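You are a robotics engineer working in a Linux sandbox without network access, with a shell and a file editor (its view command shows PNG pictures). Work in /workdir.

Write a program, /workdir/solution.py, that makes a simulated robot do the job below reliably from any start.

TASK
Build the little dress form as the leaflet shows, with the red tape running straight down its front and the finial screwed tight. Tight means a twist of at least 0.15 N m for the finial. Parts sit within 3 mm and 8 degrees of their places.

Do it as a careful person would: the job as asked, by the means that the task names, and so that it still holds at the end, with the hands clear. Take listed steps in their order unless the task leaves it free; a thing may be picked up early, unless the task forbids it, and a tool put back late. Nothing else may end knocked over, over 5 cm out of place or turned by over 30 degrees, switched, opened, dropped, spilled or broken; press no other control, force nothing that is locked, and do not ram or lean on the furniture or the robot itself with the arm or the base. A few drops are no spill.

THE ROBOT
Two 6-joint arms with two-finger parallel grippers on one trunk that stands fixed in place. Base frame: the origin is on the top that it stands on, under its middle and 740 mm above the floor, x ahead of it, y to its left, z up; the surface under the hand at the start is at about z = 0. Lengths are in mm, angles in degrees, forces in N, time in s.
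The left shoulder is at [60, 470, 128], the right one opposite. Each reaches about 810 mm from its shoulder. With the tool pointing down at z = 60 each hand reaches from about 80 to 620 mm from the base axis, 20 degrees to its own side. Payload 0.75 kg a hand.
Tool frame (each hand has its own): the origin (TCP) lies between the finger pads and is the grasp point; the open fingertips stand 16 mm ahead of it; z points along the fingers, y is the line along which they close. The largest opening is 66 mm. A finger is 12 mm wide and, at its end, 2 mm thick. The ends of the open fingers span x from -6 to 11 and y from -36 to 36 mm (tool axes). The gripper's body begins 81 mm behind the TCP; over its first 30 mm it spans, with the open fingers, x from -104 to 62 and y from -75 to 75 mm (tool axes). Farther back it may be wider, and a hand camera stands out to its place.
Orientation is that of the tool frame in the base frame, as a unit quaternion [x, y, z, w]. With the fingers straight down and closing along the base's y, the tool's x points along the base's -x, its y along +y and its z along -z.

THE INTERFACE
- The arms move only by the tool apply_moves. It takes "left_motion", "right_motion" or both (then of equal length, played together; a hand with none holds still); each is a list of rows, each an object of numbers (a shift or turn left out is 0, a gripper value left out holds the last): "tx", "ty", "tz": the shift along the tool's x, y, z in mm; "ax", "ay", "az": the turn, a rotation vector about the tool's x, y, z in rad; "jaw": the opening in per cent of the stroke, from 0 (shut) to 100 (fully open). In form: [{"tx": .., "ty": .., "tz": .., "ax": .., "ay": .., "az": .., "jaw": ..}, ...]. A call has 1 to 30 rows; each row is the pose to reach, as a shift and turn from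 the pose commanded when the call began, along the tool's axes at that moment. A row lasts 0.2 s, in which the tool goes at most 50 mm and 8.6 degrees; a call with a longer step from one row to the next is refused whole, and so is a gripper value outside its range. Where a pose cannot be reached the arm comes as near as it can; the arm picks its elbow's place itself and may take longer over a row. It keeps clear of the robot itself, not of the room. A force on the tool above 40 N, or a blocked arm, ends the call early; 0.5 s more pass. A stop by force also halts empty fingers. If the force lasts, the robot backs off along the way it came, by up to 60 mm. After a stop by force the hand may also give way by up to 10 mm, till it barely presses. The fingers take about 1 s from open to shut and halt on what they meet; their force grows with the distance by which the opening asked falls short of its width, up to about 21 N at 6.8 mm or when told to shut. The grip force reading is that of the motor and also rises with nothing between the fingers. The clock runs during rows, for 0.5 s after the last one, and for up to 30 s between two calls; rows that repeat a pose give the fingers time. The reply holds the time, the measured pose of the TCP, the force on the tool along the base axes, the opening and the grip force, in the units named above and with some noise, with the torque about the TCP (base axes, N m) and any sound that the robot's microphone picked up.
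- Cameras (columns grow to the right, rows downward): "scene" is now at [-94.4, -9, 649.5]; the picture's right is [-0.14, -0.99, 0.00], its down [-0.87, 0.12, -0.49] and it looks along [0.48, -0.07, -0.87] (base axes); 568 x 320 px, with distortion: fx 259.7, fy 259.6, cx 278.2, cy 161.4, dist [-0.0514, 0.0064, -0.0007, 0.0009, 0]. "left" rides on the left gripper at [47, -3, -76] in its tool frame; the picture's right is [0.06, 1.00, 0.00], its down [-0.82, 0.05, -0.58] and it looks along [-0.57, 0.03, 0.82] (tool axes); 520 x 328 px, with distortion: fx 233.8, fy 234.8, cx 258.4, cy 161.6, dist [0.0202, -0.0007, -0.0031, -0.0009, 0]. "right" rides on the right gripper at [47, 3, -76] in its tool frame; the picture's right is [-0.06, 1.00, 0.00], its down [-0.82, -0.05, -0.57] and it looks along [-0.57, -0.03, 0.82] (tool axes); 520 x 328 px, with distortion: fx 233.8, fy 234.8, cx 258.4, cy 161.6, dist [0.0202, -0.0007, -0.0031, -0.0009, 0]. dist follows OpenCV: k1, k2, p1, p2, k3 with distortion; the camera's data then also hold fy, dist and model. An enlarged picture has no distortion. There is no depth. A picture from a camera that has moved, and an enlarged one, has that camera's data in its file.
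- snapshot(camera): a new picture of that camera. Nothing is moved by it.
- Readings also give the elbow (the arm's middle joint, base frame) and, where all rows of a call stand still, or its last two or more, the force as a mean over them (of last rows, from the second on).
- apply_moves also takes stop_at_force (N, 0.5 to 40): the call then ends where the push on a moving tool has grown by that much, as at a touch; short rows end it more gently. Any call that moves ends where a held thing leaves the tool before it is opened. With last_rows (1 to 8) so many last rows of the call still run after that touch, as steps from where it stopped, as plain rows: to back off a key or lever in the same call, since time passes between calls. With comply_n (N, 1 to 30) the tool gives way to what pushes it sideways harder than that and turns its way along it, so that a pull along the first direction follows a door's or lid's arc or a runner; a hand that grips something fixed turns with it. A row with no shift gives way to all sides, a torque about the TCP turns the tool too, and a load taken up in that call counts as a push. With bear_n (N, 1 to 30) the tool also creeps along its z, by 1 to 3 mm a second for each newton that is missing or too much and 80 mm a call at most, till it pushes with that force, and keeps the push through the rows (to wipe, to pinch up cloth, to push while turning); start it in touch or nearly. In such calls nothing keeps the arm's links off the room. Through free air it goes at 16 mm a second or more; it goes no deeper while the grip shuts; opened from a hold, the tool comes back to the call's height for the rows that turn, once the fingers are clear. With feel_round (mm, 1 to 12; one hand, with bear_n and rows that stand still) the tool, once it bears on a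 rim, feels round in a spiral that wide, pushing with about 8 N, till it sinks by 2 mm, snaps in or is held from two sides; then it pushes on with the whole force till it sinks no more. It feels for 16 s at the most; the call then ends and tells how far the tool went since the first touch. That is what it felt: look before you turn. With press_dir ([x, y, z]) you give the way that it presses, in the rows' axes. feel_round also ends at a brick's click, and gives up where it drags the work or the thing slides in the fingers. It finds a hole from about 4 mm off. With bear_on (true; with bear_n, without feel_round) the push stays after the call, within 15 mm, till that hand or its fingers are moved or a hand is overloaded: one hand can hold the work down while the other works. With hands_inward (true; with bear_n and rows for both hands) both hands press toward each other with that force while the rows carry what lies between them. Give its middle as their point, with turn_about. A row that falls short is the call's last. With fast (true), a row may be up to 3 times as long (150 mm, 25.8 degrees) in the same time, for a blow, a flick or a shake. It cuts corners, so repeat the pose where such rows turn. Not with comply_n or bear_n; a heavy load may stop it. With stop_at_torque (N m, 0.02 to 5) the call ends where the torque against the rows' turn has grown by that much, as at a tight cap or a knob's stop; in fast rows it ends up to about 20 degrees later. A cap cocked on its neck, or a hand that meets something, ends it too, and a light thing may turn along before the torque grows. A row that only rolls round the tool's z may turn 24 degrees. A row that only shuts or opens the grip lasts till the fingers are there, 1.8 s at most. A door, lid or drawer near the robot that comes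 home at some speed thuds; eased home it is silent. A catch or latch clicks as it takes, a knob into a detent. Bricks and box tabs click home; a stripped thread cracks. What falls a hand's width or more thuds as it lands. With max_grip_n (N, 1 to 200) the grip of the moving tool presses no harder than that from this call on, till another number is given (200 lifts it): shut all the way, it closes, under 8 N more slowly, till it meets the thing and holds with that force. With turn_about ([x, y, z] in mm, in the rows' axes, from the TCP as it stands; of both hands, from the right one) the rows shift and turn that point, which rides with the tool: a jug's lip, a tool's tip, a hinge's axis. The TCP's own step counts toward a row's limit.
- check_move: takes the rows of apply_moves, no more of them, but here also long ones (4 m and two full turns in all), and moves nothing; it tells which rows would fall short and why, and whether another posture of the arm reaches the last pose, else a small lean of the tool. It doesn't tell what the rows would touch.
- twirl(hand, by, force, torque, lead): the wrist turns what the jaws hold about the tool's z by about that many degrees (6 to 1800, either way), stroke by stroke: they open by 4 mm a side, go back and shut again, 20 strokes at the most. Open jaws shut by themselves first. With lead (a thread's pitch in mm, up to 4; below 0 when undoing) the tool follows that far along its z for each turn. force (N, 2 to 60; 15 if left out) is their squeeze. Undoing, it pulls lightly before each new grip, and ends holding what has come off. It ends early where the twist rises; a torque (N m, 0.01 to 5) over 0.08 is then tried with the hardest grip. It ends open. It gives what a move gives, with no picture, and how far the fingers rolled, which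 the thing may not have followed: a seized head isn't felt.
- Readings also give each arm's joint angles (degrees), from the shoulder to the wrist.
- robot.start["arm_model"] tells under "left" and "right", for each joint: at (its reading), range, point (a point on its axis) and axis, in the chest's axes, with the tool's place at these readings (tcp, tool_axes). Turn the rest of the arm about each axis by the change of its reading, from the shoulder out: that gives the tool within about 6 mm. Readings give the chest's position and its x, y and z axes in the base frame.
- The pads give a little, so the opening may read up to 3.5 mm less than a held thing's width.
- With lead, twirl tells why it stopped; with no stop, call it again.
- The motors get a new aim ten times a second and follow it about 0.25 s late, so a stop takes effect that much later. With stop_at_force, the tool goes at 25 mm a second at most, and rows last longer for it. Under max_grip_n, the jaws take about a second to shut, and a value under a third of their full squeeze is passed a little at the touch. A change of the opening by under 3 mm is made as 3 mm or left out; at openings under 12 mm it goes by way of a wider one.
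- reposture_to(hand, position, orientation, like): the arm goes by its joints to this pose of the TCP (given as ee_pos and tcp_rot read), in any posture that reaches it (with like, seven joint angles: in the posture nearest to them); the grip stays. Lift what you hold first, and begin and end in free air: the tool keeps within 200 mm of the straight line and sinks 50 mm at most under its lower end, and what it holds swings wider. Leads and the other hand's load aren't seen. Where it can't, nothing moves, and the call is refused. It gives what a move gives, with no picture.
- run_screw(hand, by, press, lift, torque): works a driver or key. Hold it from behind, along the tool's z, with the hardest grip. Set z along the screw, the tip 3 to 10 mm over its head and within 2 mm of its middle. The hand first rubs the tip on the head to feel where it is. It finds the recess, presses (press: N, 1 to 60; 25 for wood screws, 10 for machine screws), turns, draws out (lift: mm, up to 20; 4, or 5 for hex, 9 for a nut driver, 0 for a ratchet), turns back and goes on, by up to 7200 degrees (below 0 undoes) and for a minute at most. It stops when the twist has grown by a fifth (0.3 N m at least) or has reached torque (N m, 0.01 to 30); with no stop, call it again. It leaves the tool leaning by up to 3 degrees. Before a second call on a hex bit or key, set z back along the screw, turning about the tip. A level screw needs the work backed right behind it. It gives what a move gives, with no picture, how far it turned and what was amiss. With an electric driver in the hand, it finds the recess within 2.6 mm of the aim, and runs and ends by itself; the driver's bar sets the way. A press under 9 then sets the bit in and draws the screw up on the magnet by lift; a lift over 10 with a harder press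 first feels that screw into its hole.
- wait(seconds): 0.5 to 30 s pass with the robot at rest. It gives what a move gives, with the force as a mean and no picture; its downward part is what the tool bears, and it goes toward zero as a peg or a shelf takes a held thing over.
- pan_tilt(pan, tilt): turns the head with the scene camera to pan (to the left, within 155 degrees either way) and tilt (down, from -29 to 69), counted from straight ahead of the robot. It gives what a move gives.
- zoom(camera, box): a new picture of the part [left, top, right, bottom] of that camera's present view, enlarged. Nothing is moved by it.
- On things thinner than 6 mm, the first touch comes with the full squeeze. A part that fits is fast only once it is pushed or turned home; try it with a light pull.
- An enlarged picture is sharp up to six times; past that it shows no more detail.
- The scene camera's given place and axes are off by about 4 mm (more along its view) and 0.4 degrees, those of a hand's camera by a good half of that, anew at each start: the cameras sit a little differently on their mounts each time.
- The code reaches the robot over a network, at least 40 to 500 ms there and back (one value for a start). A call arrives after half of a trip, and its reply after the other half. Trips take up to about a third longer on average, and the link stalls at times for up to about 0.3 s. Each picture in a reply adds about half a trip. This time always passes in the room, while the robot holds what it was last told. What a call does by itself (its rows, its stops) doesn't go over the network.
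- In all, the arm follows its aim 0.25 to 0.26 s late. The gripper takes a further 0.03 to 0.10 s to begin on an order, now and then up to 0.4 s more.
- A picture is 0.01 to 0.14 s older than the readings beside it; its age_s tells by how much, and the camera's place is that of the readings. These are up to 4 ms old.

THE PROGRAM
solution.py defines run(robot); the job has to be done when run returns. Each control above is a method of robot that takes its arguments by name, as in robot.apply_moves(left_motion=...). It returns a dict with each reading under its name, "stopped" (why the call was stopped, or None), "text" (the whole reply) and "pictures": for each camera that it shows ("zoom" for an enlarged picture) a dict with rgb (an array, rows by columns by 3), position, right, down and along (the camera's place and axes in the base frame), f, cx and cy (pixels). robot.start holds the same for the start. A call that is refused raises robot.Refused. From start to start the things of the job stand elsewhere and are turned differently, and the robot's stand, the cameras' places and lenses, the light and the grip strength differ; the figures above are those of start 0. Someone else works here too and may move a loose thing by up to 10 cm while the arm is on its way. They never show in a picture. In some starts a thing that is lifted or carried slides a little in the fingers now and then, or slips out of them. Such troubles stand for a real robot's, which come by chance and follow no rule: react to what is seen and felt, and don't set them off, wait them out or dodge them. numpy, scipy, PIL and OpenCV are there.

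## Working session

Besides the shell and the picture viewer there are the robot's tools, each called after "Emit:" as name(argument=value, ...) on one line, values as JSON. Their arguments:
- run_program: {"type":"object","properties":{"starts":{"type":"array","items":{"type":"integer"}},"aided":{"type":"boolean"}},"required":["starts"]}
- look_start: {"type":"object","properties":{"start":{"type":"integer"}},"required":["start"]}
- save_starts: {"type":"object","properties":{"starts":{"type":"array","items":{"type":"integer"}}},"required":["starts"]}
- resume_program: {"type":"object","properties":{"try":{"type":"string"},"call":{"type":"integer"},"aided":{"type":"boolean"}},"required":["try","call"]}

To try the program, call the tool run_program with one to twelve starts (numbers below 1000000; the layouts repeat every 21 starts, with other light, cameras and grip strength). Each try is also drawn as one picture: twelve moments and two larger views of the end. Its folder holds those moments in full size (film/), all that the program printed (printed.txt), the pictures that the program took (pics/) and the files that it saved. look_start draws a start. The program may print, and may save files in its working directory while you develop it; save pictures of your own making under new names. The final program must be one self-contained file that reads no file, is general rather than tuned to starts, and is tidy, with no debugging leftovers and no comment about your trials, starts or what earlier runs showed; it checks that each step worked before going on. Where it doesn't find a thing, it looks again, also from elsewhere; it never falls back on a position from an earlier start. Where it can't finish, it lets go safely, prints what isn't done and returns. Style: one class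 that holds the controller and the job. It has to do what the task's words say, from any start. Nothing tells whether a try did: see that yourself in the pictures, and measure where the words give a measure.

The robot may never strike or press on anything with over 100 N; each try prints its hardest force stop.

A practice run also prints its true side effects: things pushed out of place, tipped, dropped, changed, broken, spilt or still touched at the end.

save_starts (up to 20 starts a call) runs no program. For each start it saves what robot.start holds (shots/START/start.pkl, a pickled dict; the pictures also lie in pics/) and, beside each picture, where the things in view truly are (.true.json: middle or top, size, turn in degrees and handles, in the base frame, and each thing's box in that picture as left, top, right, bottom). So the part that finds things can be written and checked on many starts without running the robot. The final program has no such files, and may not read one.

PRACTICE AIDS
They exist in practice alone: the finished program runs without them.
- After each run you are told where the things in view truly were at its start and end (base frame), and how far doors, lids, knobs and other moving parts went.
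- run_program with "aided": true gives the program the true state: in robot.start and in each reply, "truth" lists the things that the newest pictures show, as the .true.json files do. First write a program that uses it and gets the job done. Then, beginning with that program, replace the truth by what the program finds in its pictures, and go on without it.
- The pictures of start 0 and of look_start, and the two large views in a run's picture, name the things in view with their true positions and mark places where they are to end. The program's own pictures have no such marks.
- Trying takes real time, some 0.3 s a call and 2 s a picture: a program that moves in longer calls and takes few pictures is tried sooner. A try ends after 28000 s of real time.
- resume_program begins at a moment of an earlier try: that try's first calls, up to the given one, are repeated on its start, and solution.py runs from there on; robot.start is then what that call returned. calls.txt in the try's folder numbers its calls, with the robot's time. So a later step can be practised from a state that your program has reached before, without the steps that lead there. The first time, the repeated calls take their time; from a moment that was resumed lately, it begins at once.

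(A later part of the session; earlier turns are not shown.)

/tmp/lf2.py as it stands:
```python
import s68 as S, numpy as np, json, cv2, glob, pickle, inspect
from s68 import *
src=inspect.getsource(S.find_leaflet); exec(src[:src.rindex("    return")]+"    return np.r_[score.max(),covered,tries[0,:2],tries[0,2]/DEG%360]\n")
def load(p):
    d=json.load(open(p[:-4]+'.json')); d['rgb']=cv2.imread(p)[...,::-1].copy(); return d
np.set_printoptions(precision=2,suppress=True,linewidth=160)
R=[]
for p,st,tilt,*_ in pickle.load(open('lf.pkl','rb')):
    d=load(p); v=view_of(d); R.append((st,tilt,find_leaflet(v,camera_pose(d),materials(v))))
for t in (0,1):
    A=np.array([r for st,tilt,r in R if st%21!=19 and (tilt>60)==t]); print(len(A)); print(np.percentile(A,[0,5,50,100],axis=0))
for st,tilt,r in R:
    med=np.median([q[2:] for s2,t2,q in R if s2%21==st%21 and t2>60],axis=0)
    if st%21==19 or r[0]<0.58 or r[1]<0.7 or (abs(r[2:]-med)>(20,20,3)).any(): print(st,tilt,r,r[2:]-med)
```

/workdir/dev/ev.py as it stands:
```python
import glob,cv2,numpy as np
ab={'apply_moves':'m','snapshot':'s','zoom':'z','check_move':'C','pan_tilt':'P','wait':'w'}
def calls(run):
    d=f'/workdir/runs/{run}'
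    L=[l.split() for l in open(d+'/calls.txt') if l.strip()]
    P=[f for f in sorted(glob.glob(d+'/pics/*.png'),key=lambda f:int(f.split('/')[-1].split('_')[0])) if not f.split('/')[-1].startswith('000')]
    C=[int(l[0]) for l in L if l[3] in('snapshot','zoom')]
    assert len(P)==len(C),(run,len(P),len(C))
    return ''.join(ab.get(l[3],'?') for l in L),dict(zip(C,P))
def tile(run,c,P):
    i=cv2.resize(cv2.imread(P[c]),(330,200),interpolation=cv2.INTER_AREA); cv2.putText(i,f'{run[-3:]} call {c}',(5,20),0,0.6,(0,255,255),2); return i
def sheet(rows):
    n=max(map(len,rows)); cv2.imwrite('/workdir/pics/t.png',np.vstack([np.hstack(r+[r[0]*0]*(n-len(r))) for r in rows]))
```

```bash
cd /tmp; echo "import resource; print('peak MB',resource.getrusage(resource.RUSAGE_SELF).ru_maxrss//1024)" >> lf2.py; python lf2.py | cut -c1-52
```

```text
102
[[  0.57   0.83 340.11 112.2  258.42]
 [  0.69   0.84 343.84 121.55 259.63]
 [  0.85   0.86 383.38 211.69 271.31]
 [  0.95   0.95 420.56 419.93 277.8 ]]
102
[[  0.57   0.83 337.2  109.94 258.19]
 [  0.72   0.84 343.7  120.53 259.5 ]
 [  0.87   0.86 384.38 212.54 271.37]
 [  0.97   0.95 421.69 421.57 277.84]]
481 50 [   0.21    0.4   344.4  -238.73  268.41] [ 4
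481 68 [   0.7     0.74  -90.53 -126.19   88.93] [ 1
452 50 [  0.57   0.85 356.97 419.93 270.89] [ 8.38  
439 50 [   0.07    0.18  369.23 -515.93  272.48] [ 4
439 68 [   0.71    0.74  -88.74 -123.22   89.47] [3.
403 50 [  0.57   0.87 383.71 240.19 259.56] [7.38 1.
403 68 [  0.57   0.87 385.27 239.26 259.39] [8.94 0.
355 50 [  0.24   0.28 339.   328.8  270.82] [431.22 
355 68 [   0.73    0.72  -94.02 -132.1    89.45] [-1
334 50 [   0.24    0.41  341.97 -237.52  268.99] [ 4
334 68 [   0.68    0.75  -93.53 -131.88   89.44] [-1
40 50 [  0.22   0.34 345.32 311.28  89.71] [437.54 4
40 68 [   0.75    0.72  -95.19 -119.62   90.24] [-2.
19 50 [   0.26    0.39  346.35 -246.58  268.2 ] [ 43
19 68 [   0.74    0.73  -90.91 -131.26   89.24] [ 1.
peak MB 186
```

Emit:
run_program(starts=[483,487,488,494,497,499,502,523,544,565])

```text
start 483: the program ran to its end; ended at 1243 s after 686 calls; force stops 0; side effects: none; picture: runs/068_start483/film.png
truly, at the start (base frame, mm): turned column middle [98.0, 118.0, 32.0], turned 6.0 degrees; hem plate middle [25.0, -260.0, 14.0], turned 99.0 degrees; hip section middle [240.0, 124.0, 30.0], turned 7.0 degrees; waist section middle [247.0, -175.0, 26.0], turned 16.0 degrees; bust section middle [216.0, 306.0, 25.0], turned -85.0 degrees; shoulder section middle [116.0, -304.0, 33.0], turned -76.0 degrees; neck piece middle [21.0, -84.0, 9.0], turned -30.0 degrees; neck cap middle [41.0, 171.0, 5.0], turned 60.0 degrees; finial middle [103.0, 314.0, 15.0], turned 65.0 degrees; leaflet middle [483.0, 284.0, 133.0], turned -93.0 degrees
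truly, at the end (base frame, mm): turned column middle [180.0, 0.0, 54.0], turned 92.0 degrees; hem plate middle [180.0, 0.0, 88.0], turned 94.0 degrees; hip section middle [182.0, 0.0, 120.0], turned -88.0 degrees; waist section middle [181.0, 1.0, 164.0], turned -91.0 degrees; bust section middle [178.0, 1.0, 202.0], turned -91.0 degrees; shoulder section middle [179.0, 1.0, 249.0], turned -90.0 degrees; neck piece middle [179.0, 1.0, 256.0], turned -29.0 degrees; neck cap middle [180.0, 1.0, 269.0], turned -180.0 degrees; finial middle [180.0, 1.0, 288.0], turned -90.0 degrees; leaflet middle [483.0, 284.0, 133.0], turned -93.0 degrees
The dress form is built, its finial tightened with 0.24 N m.

start 487: the program ran to its end; ended at 1019 s after 627 calls; force stops 0; side effects: none; picture: runs/068_start487/film.png
truly, at the start (base frame, mm): turned column middle [258.0, 301.0, 32.0], turned -77.0 degrees; hem plate middle [167.0, -104.0, 14.0], turned 122.0 degrees; hip section middle [90.0, 301.0, 30.0], turned 106.0 degrees; waist section middle [114.0, -255.0, 26.0], turned -54.0 degrees; bust section middle [262.0, 385.0, 25.0], turned 61.0 degrees; shoulder section middle [366.0, -175.0, 33.0], turned 71.0 degrees; neck piece middle [69.0, -150.0, 9.0], turned -117.0 degrees; neck cap middle [171.0, 189.0, 5.0], turned -90.0 degrees; finial middle [14.0, 315.0, 15.0], turned -52.0 degrees; leaflet middle [468.0, 217.0, 133.0], turned -102.0 degrees; iron foot middle [180.0, 50.0, 17.0], turned -90.0 degrees
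truly, at the end (base frame, mm): turned column middle [180.0, 50.0, 54.0], turned 91.0 degrees; hem plate middle [180.0, 50.0, 88.0], turned -87.0 degrees; hip section middle [181.0, 50.0, 120.0], turned -89.0 degrees; waist section middle [180.0, 50.0, 164.0], turned -92.0 degrees; bust section middle [177.0, 51.0, 202.0], turned -93.0 degrees; shoulder section middle [179.0, 50.0, 249.0], turned -91.0 degrees; neck piece middle [180.0, 51.0, 256.0], turned -173.0 degrees; neck cap middle [179.0, 50.0, 269.0], turned 98.0 degrees; finial middle [179.0, 50.0, 288.0], turned 175.0 degrees; leaflet middle [468.0, 217.0, 133.0], turned -102.0 degrees
The dress form is built, its finial tightened with 0.22 N m.

start 488: the program ran to its end; ended at 1282 s after 698 calls; force stops 0; side effects: none; picture: runs/068_start488/film.png
truly, at the start (base frame, mm): turned column middle [321.0, 204.0, 32.0], turned 141.0 degrees; hem plate middle [19.0, -140.0, 14.0], turned 166.0 degrees; hip section middle [196.0, 198.0, 30.0], turned -171.0 degrees; waist section middle [252.0, -397.0, 26.0], turned -32.0 degrees; bust section middle [330.0, 53.0, 25.0], turned 30.0 degrees; shoulder section middle [190.0, -286.0, 33.0], turned 61.0 degrees; neck piece middle [25.0, -338.0, 9.0], turned -142.0 degrees; neck cap middle [116.0, 222.0, 5.0], turned 92.0 degrees; finial middle [100.0, 119.0, 15.0], turned -141.0 degrees; leaflet middle [505.0, 184.0, 133.0], turned -87.0 degrees; iron foot middle [180.0, -50.0, 17.0], turned -90.0 degrees
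truly, at the end (base frame, mm): turned column middle [180.0, -50.0, 54.0], turned 92.0 degrees; hem plate middle [180.0, -50.0, 88.0], turned -85.0 degrees; hip section middle [182.0, -50.0, 120.0], turned -87.0 degrees; waist section middle [181.0, -50.0, 164.0], turned -88.0 degrees; bust section middle [177.0, -51.0, 202.0], turned -88.0 degrees; shoulder section middle [179.0, -51.0, 249.0], turned -89.0 degrees; neck piece middle [180.0, -52.0, 256.0], turned 70.0 degrees; neck cap middle [180.0, -52.0, 269.0], turned 92.0 degrees; finial middle [180.0, -51.0, 288.0], turned -173.0 degrees; leaflet middle [505.0, 184.0, 133.0], turned -87.0 degrees
The dress form is built, its finial tightened with 0.23 N m.

start 494: the program ran to its end; ended at 1142 s after 685 calls; force stops 0; side effects: none; picture: runs/068_start494/film.png
truly, at the start (base frame, mm): turned column middle [278.0, -24.0, 32.0], turned -168.0 degrees; hem plate middle [188.0, -204.0, 14.0], turned -120.0 degrees; hip section middle [19.0, 303.0, 30.0], turned 2.0 degrees; waist section middle [213.0, -89.0, 26.0], turned 175.0 degrees; bust section middle [365.0, 94.0, 25.0], turned -61.0 degrees; shoulder section middle [370.0, -90.0, 33.0], turned 28.0 degrees; neck piece middle [87.0, -235.0, 9.0], turned -133.0 degrees; neck cap middle [112.0, 354.0, 5.0], turned 48.0 degrees; finial middle [309.0, 379.0, 15.0], turned 21.0 degrees; iron foot middle [180.0, 100.0, 17.0], turned -90.0 degrees; leaflet middle [443.0, 417.0, 133.0], turned -90.0 degrees
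truly, at the end (base frame, mm): turned column middle [180.0, 100.0, 54.0], turned -88.0 degrees; hem plate middle [180.0, 100.0, 88.0], turned -85.0 degrees; hip section middle [182.0, 100.0, 120.0], turned -87.0 degrees; waist section middle [181.0, 100.0, 164.0], turned -89.0 degrees; bust section middle [178.0, 100.0, 202.0], turned -88.0 degrees; shoulder section middle [179.0, 100.0, 249.0], turned -89.0 degrees; neck piece middle [181.0, 100.0, 256.0], turned -180.0 degrees; neck cap middle [181.0, 100.0, 269.0], turned 123.0 degrees; finial middle [180.0, 100.0, 288.0], turned 103.0 degrees; leaflet middle [443.0, 417.0, 133.0], turned -90.0 degrees
The dress form is built, its finial tightened with 0.24 N m.

start 497: the program ran to its end; ended at 1033 s after 603 calls; force stops 0; side effects: none; picture: runs/068_start497/film.png
truly, at the start (base frame, mm): turned column middle [31.0, 308.0, 32.0], turned -26.0 degrees; hem plate middle [255.0, -285.0, 14.0], turned 138.0 degrees; hip section middle [43.0, 167.0, 30.0], turned 37.0 degrees; waist section middle [18.0, -229.0, 26.0], turned 21.0 degrees; bust section middle [326.0, -149.0, 25.0], turned -179.0 degrees; shoulder section middle [364.0, -294.0, 33.0], turned -83.0 degrees; neck piece middle [64.0, -81.0, 9.0], turned 53.0 degrees; neck cap middle [236.0, 140.0, 5.0], turned -170.0 degrees; finial middle [181.0, 285.0, 15.0], turned 78.0 degrees; leaflet middle [469.0, 173.0, 133.0], turned -99.0 degrees
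truly, at the end (base frame, mm): turned column middle [180.0, -50.0, 54.0], turned -88.0 degrees; hem plate middle [180.0, -50.0, 88.0], turned 93.0 degrees; hip section middle [182.0, -50.0, 120.0], turned -89.0 degrees; waist section middle [180.0, -51.0, 164.0], turned -91.0 degrees; bust section middle [178.0, -51.0, 202.0], turned -91.0 degrees; shoulder section middle [180.0, -51.0, 249.0], turned -89.0 degrees; neck piece middle [181.0, -51.0, 256.0], turned 47.0 degrees; neck cap middle [180.0, -51.0, 269.0], turned -172.0 degrees; finial middle [180.0, -51.0, 288.0], turned -55.0 degrees; leaflet middle [469.0, 173.0, 133.0], turned -99.0 degrees
The dress form is built, its finial tightened with 0.23 N m.

start 499: the program ran to its end; ended at 1215 s after 737 calls; force stops 0; side effects: none; picture: runs/068_start499/film.png
truly, at the start (base frame, mm): turned column middle [47.0, 266.0, 32.0], turned 131.0 degrees; hem plate middle [19.0, -139.0, 14.0], turned -144.0 degrees; hip section middle [238.0, 79.0, 30.0], turned -91.0 degrees; waist section middle [46.0, -243.0, 26.0], turned 94.0 degrees; bust section middle [206.0, 274.0, 25.0], turned -9.0 degrees; shoulder section middle [194.0, -130.0, 33.0], turned -145.0 degrees; neck piece middle [111.0, 5.0, 9.0], turned 148.0 degrees; neck cap middle [-73.0, 194.0, 5.0], turned -123.0 degrees; finial middle [126.0, 307.0, 15.0], turned -73.0 degrees; leaflet middle [446.0, 280.0, 133.0], turned -86.0 degrees; iron foot middle [130.0, 100.0, 17.0], turned -90.0 degrees
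truly, at the end (base frame, mm): turned column middle [130.0, 100.0, 54.0], turned 90.0 degrees; hem plate middle [130.0, 100.0, 88.0], turned 92.0 degrees; hip section middle [132.0, 100.0, 120.0], turned -90.0 degrees; waist section middle [131.0, 101.0, 164.0], turned -93.0 degrees; bust section middle [127.0, 101.0, 202.0], turned -91.0 degrees; shoulder section middle [129.0, 101.0, 249.0], turned -90.0 degrees; neck piece middle [130.0, 102.0, 256.0], turned 118.0 degrees; neck cap middle [130.0, 100.0, 269.0], turned 2.0 degrees; finial middle [130.0, 101.0, 288.0], turned -49.0 degrees; leaflet middle [446.0, 280.0, 133.0], turned -86.0 degrees
The dress form is built, its finial tightened with 0.26 N m.

start 502: the program ran to its end; ended at 1341 s after 749 calls; force stops 0; side effects: none; picture: runs/068_start502/film.png
truly, at the start (base frame, mm): turned column middle [64.0, -281.0, 32.0], turned 46.0 degrees; hem plate middle [189.0, 237.0, 14.0], turned -26.0 degrees; hip section middle [37.0, -160.0, 30.0], turned 82.0 degrees; waist section middle [-152.0, 216.0, 26.0], turned 168.0 degrees; bust section middle [115.0, -88.0, 25.0], turned 95.0 degrees; shoulder section middle [204.0, 418.0, 33.0], turned 157.0 degrees; neck piece middle [232.0, 322.0, 9.0], turned -111.0 degrees; neck cap middle [310.0, -76.0, 5.0], turned 65.0 degrees; finial middle [184.0, -369.0, 15.0], turned 75.0 degrees
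truly, at the end (base frame, mm): hem plate middle [120.0, 50.0, 88.0], turned 93.0 degrees; hip section middle [119.0, 50.0, 120.0], turned 91.0 degrees; waist section middle [120.0, 51.0, 164.0], turned 88.0 degrees; bust section middle [123.0, 51.0, 202.0], turned 88.0 degrees; shoulder section middle [121.0, 51.0, 249.0], turned 90.0 degrees; neck piece middle [121.0, 52.0, 256.0], turned -66.0 degrees; neck cap middle [121.0, 50.0, 269.0], turned 3.0 degrees; finial middle [121.0, 51.0, 288.0], turned -82.0 degrees
The dress form is built, its finial tightened with 0.23 N m.

start 523: the program ran to its end; ended at 3176 s after 2019 calls; force stops 0; side effects: none; picture: runs/068_start523/film.png
truly, at the start (base frame, mm): turned column middle [64.0, -281.0, 32.0], turned 46.0 degrees; hem plate middle [189.0, 237.0, 14.0], turned -26.0 degrees; hip section middle [37.0, -160.0, 30.0], turned 82.0 degrees; waist section middle [-152.0, 216.0, 26.0], turned 168.0 degrees; bust section middle [115.0, -88.0, 25.0], turned 95.0 degrees; shoulder section middle [204.0, 418.0, 33.0], turned 157.0 degrees; neck piece middle [232.0, 322.0, 9.0], turned -111.0 degrees; neck cap middle [310.0, -76.0, 5.0], turned 65.0 degrees; finial middle [184.0, -369.0, 15.0], turned 75.0 degrees; iron foot middle [120.0, 50.0, 17.0], turned 90.0 degrees
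truly, at the end (base frame, mm): turned column middle [255.0, 119.0, 32.0], turned 51.0 degrees; hem plate middle [189.0, 237.0, 14.0], turned -26.0 degrees; hip section middle [37.0, -160.0, 30.0], turned 82.0 degrees; waist section middle [-152.0, 216.0, 26.0], turned 168.0 degrees; bust section middle [115.0, -88.0, 25.0], turned 95.0 degrees; shoulder section middle [204.0, 418.0, 33.0], turned 157.0 degrees; neck piece middle [232.0, 322.0, 9.0], turned -111.0 degrees; neck cap middle [310.0, -76.0, 5.0], turned 65.0 degrees; finial middle [184.0, -369.0, 15.0], turned 75.0 degrees
Gave up (the left arm did not get through: stopped in row 6 (left hand): the held thing left the tool; the commanded pose is now the measured one). Not done: not built in: column, hem, hip, waist, bust, shoulder, neck, cap, finial.

start 544: the program ran to its end; ended at 1137 s after 644 calls; force stops 0; side effects: none; picture: runs/068_start544/film.png
truly, at the start (base frame, mm): turned column middle [64.0, -281.0, 32.0], turned 46.0 degrees; hem plate middle [190.0, 237.0, 14.0], turned -26.0 degrees; hip section middle [37.0, -160.0, 30.0], turned 82.0 degrees; waist section middle [-152.0, 216.0, 26.0], turned 168.0 degrees; bust section middle [115.0, -88.0, 25.0], turned 95.0 degrees; shoulder section middle [204.0, 418.0, 33.0], turned 157.0 degrees; neck piece middle [232.0, 321.0, 9.0], turned -111.0 degrees; neck cap middle [310.0, -76.0, 5.0], turned 65.0 degrees; finial middle [184.0, -369.0, 15.0], turned 75.0 degrees
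truly, at the end (base frame, mm): turned column middle [120.0, 50.0, 54.0], turned 91.0 degrees; hem plate middle [120.0, 50.0, 88.0], turned 93.0 degrees; hip section middle [118.0, 50.0, 120.0], turned 91.0 degrees; waist section middle [120.0, 50.0, 164.0], turned 89.0 degrees; bust section middle [123.0, 50.0, 202.0], turned 88.0 degrees; shoulder section middle [121.0, 51.0, 249.0], turned 90.0 degrees; neck piece middle [120.0, 50.0, 256.0], turned -127.0 degrees; neck cap middle [120.0, 50.0, 269.0], turned 47.0 degrees; finial middle [120.0, 51.0, 288.0], turned -70.0 degrees
The dress form is built, its finial tightened with 0.24 N m.

start 565: the program ran to its end; ended at 1004 s after 641 calls; force stops 0; side effects: none; picture: runs/068_start565/film.png
truly, at the start (base frame, mm): turned column middle [64.0, -281.0, 32.0], turned 46.0 degrees; hem plate middle [189.0, 237.0, 14.0], turned -26.0 degrees; hip section middle [37.0, -160.0, 30.0], turned 82.0 degrees; waist section middle [-152.0, 216.0, 26.0], turned 168.0 degrees; bust section middle [115.0, -88.0, 25.0], turned 95.0 degrees; shoulder section middle [204.0, 418.0, 33.0], turned 157.0 degrees; neck piece middle [232.0, 322.0, 9.0], turned -111.0 degrees; neck cap middle [310.0, -76.0, 5.0], turned 65.0 degrees; finial middle [184.0, -369.0, 15.0], turned 75.0 degrees; iron foot middle [120.0, 50.0, 17.0], turned 90.0 degrees
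truly, at the end (base frame, mm): hem plate middle [120.0, 50.0, 88.0], turned -87.0 degrees; hip section middle [119.0, 50.0, 120.0], turned 90.0 degrees; waist section middle [120.0, 50.0, 164.0], turned 88.0 degrees; bust section middle [123.0, 50.0, 202.0], turned 88.0 degrees; shoulder section middle [121.0, 50.0, 249.0], turned 89.0 degrees; neck piece middle [121.0, 50.0, 256.0], turned 113.0 degrees; neck cap middle [120.0, 50.0, 269.0], turned 3.0 degrees; finial middle [121.0, 50.0, 288.0], turned -7.0 degrees
The dress form is built, its finial tightened with 0.22 N m.
```

```bash
cd /workdir; cp solution.py dev/final_068.py; cp -r dev/src dev/src_old9; cd dev; python - <<'E'
from ev import *
import collections
run='068_start523'; S,P=calls(run)
segs=S.split('C'); print(segs[:5]); print(collections.Counter(segs).most_common(4), len(segs))
c=S.index('C')+1; ks=[k for k in P if k>c]; z=[k for k in P if k<c]
sheet([[tile(run,k,P) for k in (z[2],z[4],z[-8],z[-1])],[tile(run,k,P) for k in (ks[0],ks[3],ks[4],ks[5])],[tile(run,k,P) for k in (ks[6],ks[9],ks[10],ks[11])]])
E
```

```text
['mmmmPsPsPsszzzzzzzzzzzzzzzzzzPsszzzzzmsmsmmsmsmmsmsmsmmsmmsmsmmsmsmsms', 'msmsmsmmmmmmsmmmsmmmmmmmmmmsmm', 'msmsmsmmmmmmsmsmmmmmmmmms', 'mmsmsmsmmmmmmsmsmmmmmmmms', 'msmsmsmmmmmmsmmsmmmmmmmms']
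[('mmsmsmsmmmmmmsmsmmmmmmmmms', 15), ('msmsmsmmmmmmsmsmmmmmmmmms', 10), ('mmsmsmsmmmmmmsmmsmmmmmmmmmms', 10), ('mmsmsmsmmmmmmsmsmmmmmmmmmms', 5)] 71
```

View /workdir/pics/t.png

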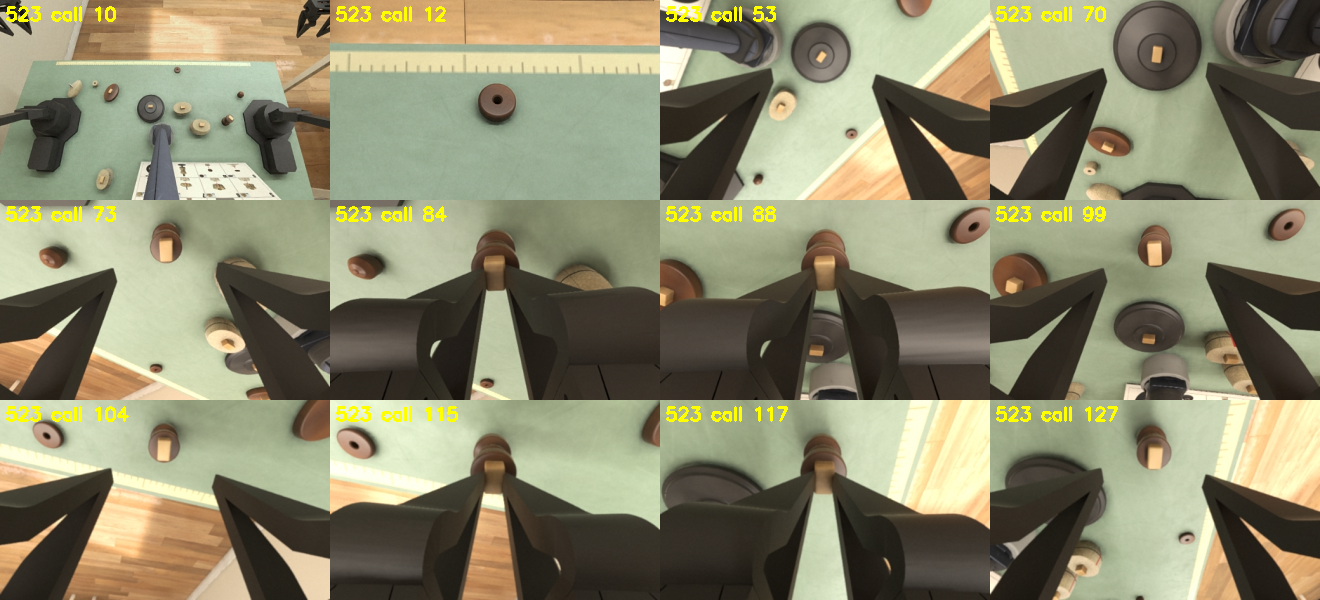

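```bash
cd /workdir/dev; ls; wc -l src/*; md5sum ../solution.py final_068.py; cat src/i_steps*; cat src/z_run*
```

```text
base.py
c1.py
c2.py
calls.py
crop.py
crop0.py
dbg.py
dbg_old3.py
drops.sh
e1.py
e10.py
e11.py
e12.py
e13.py
e14.py
e15.py
e16.py
e17.py
e18.py
e19.py
e2.py
e20.py
e21.py
e22.py
e23.py
e24.py
e25.py
e3.py
e4.py
e5.py
e6.py
e7.py
e8.py
e9.py
ed.py
ev.py
f1.py
f2.py
final.sh
final_061.py
final_066.py
final_068.py
h1.py
h2.py
h3.py
h4.py
h5.py
h6.py
k1.py
k2.py
k3.py
kin.pkl
last.sh
lib.py
m1.py
m10.py
m11.py
m12.py
m13.py
m2.py
m3.py
m4.py
m5.py
m6.py
m7.py
m8.py
m9.py
mem.py
mk.sh
mont.py
near.sh
o1.txt
o2.txt
p1.py
p10.py
p11.py
p12.py
p13.py
p14.py
p2.py
p3.py
p4.py
p5.py
p6.py
p7.py
p8.py
p9.py
params.pkl
r1.py
s1.py
s2.py
s3.py
s4.py
sh1.py
sh2.py
shapes2.pkl
show.sh
smoke.py
src
src_old1
src_old2
src_old3
src_old4
src_old5
src_old6
src_old7
src_old8
src_old9
st.py
start_prof.py
state.py
t1.py
vis0.py
   154 src/a_geom.py
    59 src/b_shapes.py
   499 src/c_vision.py
   121 src/d_room.py
   494 src/e_core.py
   231 src/f_job.py
   318 src/g_build.py
   135 src/h_screw.py
    93 src/i_steps.py
     4 src/z_run.py
  2108 total
26867eccb6a39fffdad5f35d28cb52ea  ../solution.py
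26867eccb6a39fffdad5f35d28cb52ea  final_068.py

    # -------------------------------------------------------------- the steps in their order
    def advance(self):
        """Brings the next part one step nearer to its seat."""
        wanted = PARTS[len(self.stack)]
        held = next((arm.load for arm in self.arms.values() if arm.load), None)
        name = held or self.in_the_way() or self.hemmed_in() or wanted
        onward = name == wanted
        if not self.holder(name):
            if onward and name in TAPED and upright(self.place(name)):
                self.find_tape(name)
            self.pick(name, self.choose_grip(name, onward))
        hand = self.holder(name)
        cost, angle = self.seat_plan(name, hand, inv(self.grip_pose(name))) if onward else (np.inf, 0)
        if np.isfinite(cost) and self.taken_upright and not self.in_the_way():
            self.set_on(name, hand, angle)
        else:
            self.put_down(hand, onward)

    def withdraw(self, hand):
        """Lifts a hand from whatever it is at; a part that it has lost is taken as missing."""
        arm = self.arms[hand]
        if arm.load and not self.has_hold(hand):
            self.forget(arm.load)
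            arm.load = None
        if not arm.load and arm.opening < 60:
            self.let_go(hand)
        for rise in () if self.is_parked(hand) else (45, 30, 15):
            if within_limits(self.posture(hand, shift(z=rise) @ self.tool(hand))):
                self.glide(hand, shift(z=rise) @ self.tool(hand), 8)
                break
        if not arm.load and arm.opening < 60:
            self.set_jaws(hand, 66)

    def recover(self, keep_load):
        """Gets the hands clear and finds out how things stand; a part still held is kept or put down."""
        for hand in sorted(HANDS, key=self.is_parked):
            self.withdraw(hand)
            if self.arms[hand].load:
                if keep_load:
                    return
                self.put_down(hand, False)
            self.park(hand)
        self.review()

    def faults(self):
        """What is not done, as far as was last seen and felt."""
        if len(self.stack) < len(PARTS):
            return ["not built in: " + ", ".join(PARTS[len(self.stack):])]
        checks = {"the finial is not tight": max(self.torques, default=0) > TIGHT,
                  "the finial is not down on the cap": self.off_seat("finial")[2] < 3,
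                  "the tape does not run straight": abs(self.twist_of("shoulder")) < 5 * DEG}
        return [fault for fault, passed in checks.items() if not passed]

    def step(self):
        """Does what comes next; True once the form is seen to be finished, with the hands clear."""
        if self.front is None:
            self.clear_view()
            self.find_front()
        self.survey(hands_first=len(self.failed_grips) % 3 == 2)
        for hand in HANDS:
            if len(self.arms[hand].used) < 7:
                self.calibrate(hand)
        if len(self.stack) < len(PARTS):
            self.advance()
            return False
        if not self.straight:
            self.tighten()
        self.recover(keep_load=False)
        if self.faults():
            self.straight = False
            raise Setback("; ".join(self.faults()))
        return True

    def build(self):
        mishaps, setbacks, reason = (Setback, self.robot.Refused, np.linalg.LinAlgError), 0, "too many steps"
        for _ in range(70):
            try:
                if setbacks:
                    self.recover(keep_load=setbacks == 1)
                if self.step():
                    print(f"The dress form is built, its finial tightened with {max(self.torques):.2f} N m.")
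                    return
                setbacks = 0
            except mishaps as mishap:
                setbacks, reason = setbacks + 1, mishap
                if setbacks > 6:
                    break
        for _ in range(3):
            with suppress(*mishaps):
                self.recover(keep_load=False)
                break
        print(f"Gave up ({reason}). Not done: {'; '.join(self.faults()) or 'the last check'}.")


def run(robot):
    DressFormBuilder(robot).build()
```

```bash
cd /workdir/dev; cat src/g_build*
```

```text
    # -------------------------------------------------------------- the stack
    def seat(self, name, x=None):
        """The pose in which a part sits on its tenon or on the rod, its tape to the front."""
        below = PARTS[PARTS.index(BEARER[name]):PARTS.index(name)]
        backwards = self.place(below[0])[:3, 1] @ self.front > 0
        return self.place(below[0], x) @ shift(z=sum(map(BODY_HEIGHT.get, below))) @ turn(2, np.pi * backwards)

    def seat_turns(self, name):
        return np.arange(24 if name in ROUND else 1 if name in TAPED else 2) * (15 if name in ROUND else 180) * DEG

    def off_seat(self, name, x=None):
        """A part's step from its seat; a turn that makes no difference to it is left out."""
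        T = inv(self.seat(name, x)) @ self.place(name, x)
        angle = heading(T) if name in ROUND else 0 if name in TAPED else np.pi * round(heading(T) / np.pi)
        return step_of(T @ turn(2, -angle))

    def sits(self, name):
        if name == "foot":
            return True
        off, high = self.off_seat(name), ENTRY[name] + 1 if name == "finial" else 3
        return norm(off[:2]) < 3 and -3 < off[2] < high and norm(off[3:]) < 7 * DEG

    def count_stack(self):
        """Adds to the stack the parts that are seen to sit on it."""
        for name in PARTS[len(self.stack):]:
            if name not in self.stored or self.holder(name) or not self.sits(name):
                return
            if name not in ("foot", "finial"):
                self.learn(lambda x: self.off_seat(name, x), (name, BEARER[name]), spread(0.5, 0.15, 0.2, 3))
            self.stack.append(name)

    def expect_stack(self, twist=None, screwed=0.0):
        """Believes the stack to stand true within its slack, each tenon twisted and the finial screwed by so much."""
        offsets = {name: inv(self.seat(name)) @ self.place(name) for name in self.stack[1:]}
        for name, T in offsets.items():
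            angle, height, doubt = heading(T), 0, SEATED
            if twist is not None and name not in ROUND:
                angle = np.pi * round(angle / np.pi) + twist
            if name == "finial":
                height = np.clip(T[2, 3] - PITCH * screwed / (2 * np.pi), 0, THREAD)
                doubt = spread(0.2, 0.8, 0.3, 1)
            self.rebase(name, lambda x: self.seat(name, x) @ turn(2, angle) @ shift(z=height), (BEARER[name],))
            self.loosen(SLOTS[name], doubt)

    def pile(self):
        """The stack and whatever else lies on it, from the bottom up."""
        axis = self.place("foot")[:2, 3]
        strays = [name for name in self.stored if name not in self.stack and not self.holder(name)
                  and norm(self.middle(name)[:2] - axis) < 45]
        return self.stack + sorted(strays, key=lambda name: self.middle(name)[2])

    def in_the_way(self):
        """The highest part that lies on the stack without belonging there, if any."""
        return None if self.pile() == self.stack else self.pile()[-1]

    # -------------------------------------------------------------- planning a grip
    def fits(self, hand, poses, prisms, opening):
        """The least room round the arm at these tool poses; -inf if one is out of reach."""
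        run = np.array([self.posture(hand, T) for T in poses])
        if not all(within_limits(q, 2 * DEG) for q in run) or np.ptp(run[:, 5]) > np.pi:
            return -np.inf
        return self.room(hand, run, prisms, opening, table=15).min()

    def pick_options(self, name, T, besides=()):
        """The grips that an arm can take on a part at pose T, also clear of further prisms, the best first."""
        prisms, found = [*self.things(but=(name,)), *besides], []
        for grip in grips(name, upright(T)):
            tool = T @ grip.tool
            if tool[2, 2] > -0.45 or abs(tool[2, 1]) > 0.5 or hand_height(tool) < 8:
                continue
            poses = tool, tool @ shift(z=-25), tool @ shift(z=-60), shift(z=25) @ tool
            for hand in HANDS:
                for opening in (66, min(grip.width + 14, 66)):
                    corners = TIP + [(x, y, 0) for x in (-5, 5) for y in (-opening / 2 - 2, opening / 2 + 2)]
                    room = self.fits(hand, poses, prisms, opening)
                    if room > -4 and carry(tool, corners)[:, 2].min() > 0.7:
                        q = self.posture(hand, tool)
                        cost = grip.cost + 10 * np.exp(-room / 6) + (opening < 66) + 2 * abs(tool[2, 1])
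                        cost += sum(4 * np.exp(-norm(q - tried) / 0.4) for tried in self.failed_grips)
                        found.append(Record(cost=cost, hand=hand, grip=grip.tool, kind=grip.kind,
                                            width=grip.width, opening=opening))
                    if room > 8 or room == -np.inf:
                        break
        return sorted(found, key=lambda option: option.cost)

    def hemmed_in(self):
        """A later part that the growing form would put out of easy reach, if any."""
        foot = self.place("foot")
        for name in PARTS[len(self.stack) + 1:]:
            if norm(self.middle(name) - foot[:3, 3]) < 140:
                half = sum(map(BODY_HEIGHT.get, PARTS[:PARTS.index(name)])) / 2
                now, later = (min([99] + [option.cost for option in self.pick_options(name, self.place(name), form)])
                              for form in ([], [prism(foot @ shift(z=half), (16, 0), 27, half)]))
                if later > max(now + 2, 4):
                    return name

    def seat_plan(self, name, hand, grip):
        """How well a hand with this grip sets the part on the stack, and the turn it gives the part."""
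        prisms, seat, best = self.things(but=(name, self.stack[-1])), self.seat(name), (np.inf, 0)
        for angle in self.seat_turns(name):
            T = seat @ turn(2, angle) @ grip
            q = self.posture(hand, shift(z=ENTRY[name] + 8) @ T)
            cost = abs(q[5]) / (120 * DEG) + 4 * np.exp(-(q[2] - LOWEST[2]) / (12 * DEG))
            if cost < best[0]:
                poses = [T, shift(z=ENTRY[name] + 12) @ T]
                if name == "finial":
                    poses.append(seat @ turn(2, angle - FIRST_STROKE) @ shift(z=ENTRY[name] + 3) @ grip)
                room = self.fits(hand, poses, prisms, 50)
                best = min(best, (cost + 10 * np.exp(-room / 5) if room > 0 else np.inf, angle))
        return best

    def direct_grips(self, name, T, seat_costs):
        """The grips that take a part from pose T straight to its seat, the best first."""
        options = self.pick_options(name, T)
        for option in options:
            key = option.hand, option.kind
            if key not in seat_costs:
                seat_costs[key] = self.seat_plan(name, option.hand, option.grip)[0]
            option.cost += seat_costs[key]
        return sorted((option for option in options if option.cost < 12), key=lambda option: option.cost)

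    def table_poses(self, name, hand, grip):
        """Poses on free spots of the table to which a hand can bring a part, as upright as may be."""
        prisms, foot = self.things(but=(name,)), self.place("foot")[:3, 3]
        spots = np.array([(x, y, 20, 0) for x in range(80, 281, 25) for y in range(-300, 301, 30)], float)
        merit = np.minimum(gaps(spots, prisms), 85) - 0.1 * norm(spots[:, :3] - foot, axis=1)
        spots = spots[np.argsort(-merit)][:40]
        spots = spots[gaps(spots, prisms) > SOLIDS[name][0].high[0] + 10]
        found, tilts = [], -np.sign(grip[2, 0]) * np.arange(0, 101, 10) * DEG
        for tool in [grip @ turn(1, tilt) for tilt in tilts] + [FINGERS_DOWN]:
            part = tool @ inv(grip)
            part = shift(*-carry(part, middle_of(name)) * [1, 1, 0]) @ part
            part = shift(z=-lowest(name, part)) @ part
            if hand_height(part @ grip) < 8:
                continue
            for x, y, _, _ in spots:
                for angle in self.random.uniform(-np.pi, np.pi, 6):
                    T = shift(x, y) @ turn(2, angle) @ part
                    poses = T @ grip, shift(z=25) @ T @ grip, T @ grip @ shift(z=-40)
                    if self.fits(hand, poses, prisms, 66) > 12:
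                        found.append(T)
                        break
            if found:
                break
        return found

    def choose_grip(self, name, onward):
        """A grip that goes on to the seat if there is one, else one that brings the part to a better spot."""
        if name in REVERSIBLE and self.place(name)[2, 2] < 0:
            self.rebase(name, lambda x: self.place(name, x) @ shift(z=BODY_HEIGHT[name]) @ turn(0, np.pi), (name,))
        T = self.place(name)
        direct = self.direct_grips(name, T, {}) if onward and upright(T) else []
        for spare in (6, 0):
            for option in direct[:20]:
                if self.accepts(option.hand, T @ option.grip, spare):
                    return option
            for option in self.pick_options(name, T)[:20]:
                hand, grip = option.hand, option.grip
                if self.accepts(hand, T @ grip, spare) and self.table_poses(name, hand, grip):
                    return option
        raise Setback(f"no hand can take the {name}")

    # -------------------------------------------------------------- picking up and letting go
    def attach(self, name, hand):
        self.rebase(name, lambda x: inv(self.tool(hand, x)) @ self.place(name, x), (hand, name))
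        self.arms[hand].load, self.arms[hand].width = name, self.arms[hand].opening

    def pick(self, name, option):
        hand, grip = option.hand, option.grip
        planned = self.place(name) @ grip
        self.failed_grips.append(self.posture(hand, planned))
        self.travel(hand, self.posture(hand, planned @ shift(z=-60)))
        if abs(self.arms[hand].opening - option.opening) > 3:
            self.set_jaws(hand, option.opening)
        for back in (22, 5, 0):
            if not self.keep_in_sight(hand, name):
                raise Setback(f"the {name} is hidden from the hand")
            tool = self.place(name) @ grip
            if norm(between(planned, tool)[3:]) > 15 * DEG or hand_height(tool) < 3:
                raise Setback(f"the {name} lies otherwise than it seemed")
            if back:
                self.glide(hand, tool @ shift(z=-back), 12)
        self.set_jaws(hand, min(option.width + 14, 66))
        spot = shift(*carry(tool, TIP))
        for rises in ((3, 1.4, 0), (-0.3,), (-0.6,)):
            if self.lower(hand, TIP, spot, rises, 1) < 0.8:
                break
        self.set_jaws(hand, 0)
        self.taken_upright = upright(self.place(name))
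        self.attach(name, hand)
        self.loosen(SLOTS[name], spread(1.0, 0.7, 1.5, 2))
        self.glide(hand, shift(z=25) @ self.tool(hand), 8)
        self.check_load(hand, [self.take(hand)])
        self.failed_grips.clear()

    def has_hold(self, hand):
        arm = self.arms[hand]
        return arm.opening > max(2, 0.4 * arm.width)

    def check_load(self, hand, views):
        """Measures the carried part; only if no view shows it where it was, it is taken to have slid."""
        name = self.arms[hand].load
        self.loosen(SLOTS[name], spread(0.2, 0.3, 0.3, 0.3))
        seen = [self.measure(view, name) for view in views]
        if False in seen:
            self.loosen(SLOTS[name], spread(1.5, 1.5, 1.5, 2) if any(seen) else 2 * LOOSE)
            seen = [self.measure(view, name) for view in (views[::-1] if seen[-1] else views)]
        if not (self.has_hold(hand) and any(seen)):
            raise Setback(f"the {name} is not seen in the hand")

    def let_go(self, hand):
        """Opens the fingers by a little first, so that the part comes to rest between them."""
        arm, name = self.arms[hand], self.arms[hand].load
        self.relax(hand)
        if name:
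            self.rebase(name, lambda x: self.place(name, x), (hand, name))
            arm.load = None
        for more in (5, 12):
            self.set_jaws(hand, arm.opening + more)

    def put_down(self, hand, onward):
        name = self.arms[hand].load
        grip, seat_costs, best = inv(self.grip_pose(name)), {}, (np.inf, None)
        for T in self.table_poses(name, hand, grip)[:20]:
            direct = self.direct_grips(name, T, seat_costs) if onward and self.taken_upright else []
            best = min(best, (direct[0].cost if direct else 99, T @ grip), key=lambda entry: entry[0])
            if best[0] < 2.5:
                break
        T = best[1]
        if T is None:
            raise Setback(f"there is no room to put the {name} down")
        self.travel(hand, self.posture(hand, shift(z=25) @ T))
        seen = self.track(self.take(hand), name, 2 * LOOSE)
        spot = shift(*carry(self.tool(hand), TIP) - (0, 0, lowest(name, self.place(name))))
        self.lower(hand, TIP, spot, np.arange(7 if seen else 22, -6, -2.5), 3 if seen else 20)
        self.let_go(hand)
        self.set_jaws(hand, 66)
        self.glide(hand, self.tool(hand) @ shift(z=-40), 12)
        self.loosen(SLOTS[name], spread(1, 1, 1.5, 2))
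        if not (self.taken_upright and self.track(self.take(hand), name, LOOSE)):
            self.park(hand)
            self.forget(name)

    # -------------------------------------------------------------- setting on the stack
    def watch_joint(self, name, hand):
        """Looks at the carried part and the top of the stack from the hand and from the head."""
        near, far = self.take(hand), self.close_up(self.seat(name)[:3, 3] + [0, 0, ENTRY[name]], 110)
        self.check_load(hand, [near, far])
        seen = [self.measure(near, other) for other in self.stack[::-1]]
        seen += [self.track(far, other, spread(1, 0.2, 0.5, 2)) for other in self.stack[:-4:-1]]
        if not any(seen):
            raise Setback("the stack is not where it was")

    def over_seat(self, name, angle, rise):
        """The tool pose that holds the carried part so high over its seat."""
        return self.seat(name) @ turn(2, angle) @ shift(z=rise) @ inv(self.grip_pose(name))

    def line_up(self, name, hand, angle, rise):
        """Holds the carried part square over its seat, however it has shifted in the fingers."""
        for _ in range(3):
            self.glide(hand, self.over_seat(name, angle, rise), 5)
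            self.watch_joint(name, hand)
            amiss = between(self.tool(hand), self.over_seat(name, angle, rise))
            if norm(amiss[:3]) < 4 and norm(amiss[3:]) < 1.4 * DEG:
                return

    def dip(self, name, hand, attempt):
        """Lowers the carried part onto its tenon or rod, farther aside at each attempt; True if it goes home."""
        entry, point = ENTRY[name], self.grip_pose(name)[:3, 3]
        aim = self.seat(name) @ turn(2, 2.4 * attempt) @ shift(0.45 * np.sqrt(max(attempt - 1, 0)))
        height = self.lower(hand, point, aim, entry + np.arange(4, -7, -1.3), entry + 1)
        if name == "finial":
            return height < THREAD + 0.9 + 0.2 * attempt
        if height > entry - 2.5:
            return False
        aim = self.seat(name) @ shift(*self.off_seat(name)[:2] / 2)
        self.lower(hand, point, aim, np.append(np.arange(height - 2.5, 0, -3), (-1.5, -3.5)), np.inf, 4.5)
        self.loosen(SLOTS[name], spread(0.3, 0.3, 0.5, 0.5))
        self.track(self.take(hand), name, LOOSE)
        return self.off_seat(name)[2] < 3.5 and norm(self.off_seat(name)[3:5]) < 7 * DEG

    def set_on(self, name, hand, angle):
        self.travel(hand, self.posture(hand, self.over_seat(name, angle, ENTRY[name] + 14)))
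        self.watch_joint(name, hand)
        for attempt in range(14):
            self.line_up(name, hand, angle, ENTRY[name] + 5)
            if self.dip(name, hand, attempt):
                break
            self.glide(hand, shift(z=ENTRY[name] + 10 - self.off_seat(name)[2]) @ self.tool(hand), 5)
            self.loosen(SLOTS[name], spread(0.5, 0.5, 1.5, 1))
        else:
            self.put_down(hand, True)
            raise Setback(f"the {name} does not go on")
        if name == "finial":
            rise = self.off_seat(name)[2] - 2.5
            self.sweep(hand, lambda angle: self.over_seat(name, angle, rise), angle, angle - FIRST_STROKE)
            self.expect_stack(-SLACK)
        self.let_go(hand)
        self.glide(hand, shift(z=14) @ self.tool(hand), 8)
        self.set_jaws(hand, 66)
        self.confirm_seated(name, hand)

    def confirm_seated(self, name, hand):
        self.loosen(SLOTS[name], spread(0.7, 1, 1, 1.5))
        for other in self.stack[1:]:
            self.loosen(SLOTS[other], spread(0.2, 0.02, 0.05, 0.7))
        if self.tape.get(name) == "inferred":
            del self.tape[name]
        view = self.take(hand)
        if self.track(view, name, LOOSE):
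            for other in self.stack[:-4:-1]:
                self.track(view, other, spread(1, 0.2, 0.5, 2))
            if name in TAPED:
                self.find_tape(name)
            self.count_stack()
        if name not in self.stack:
            raise Setback(f"the {name} does not sit right")
```

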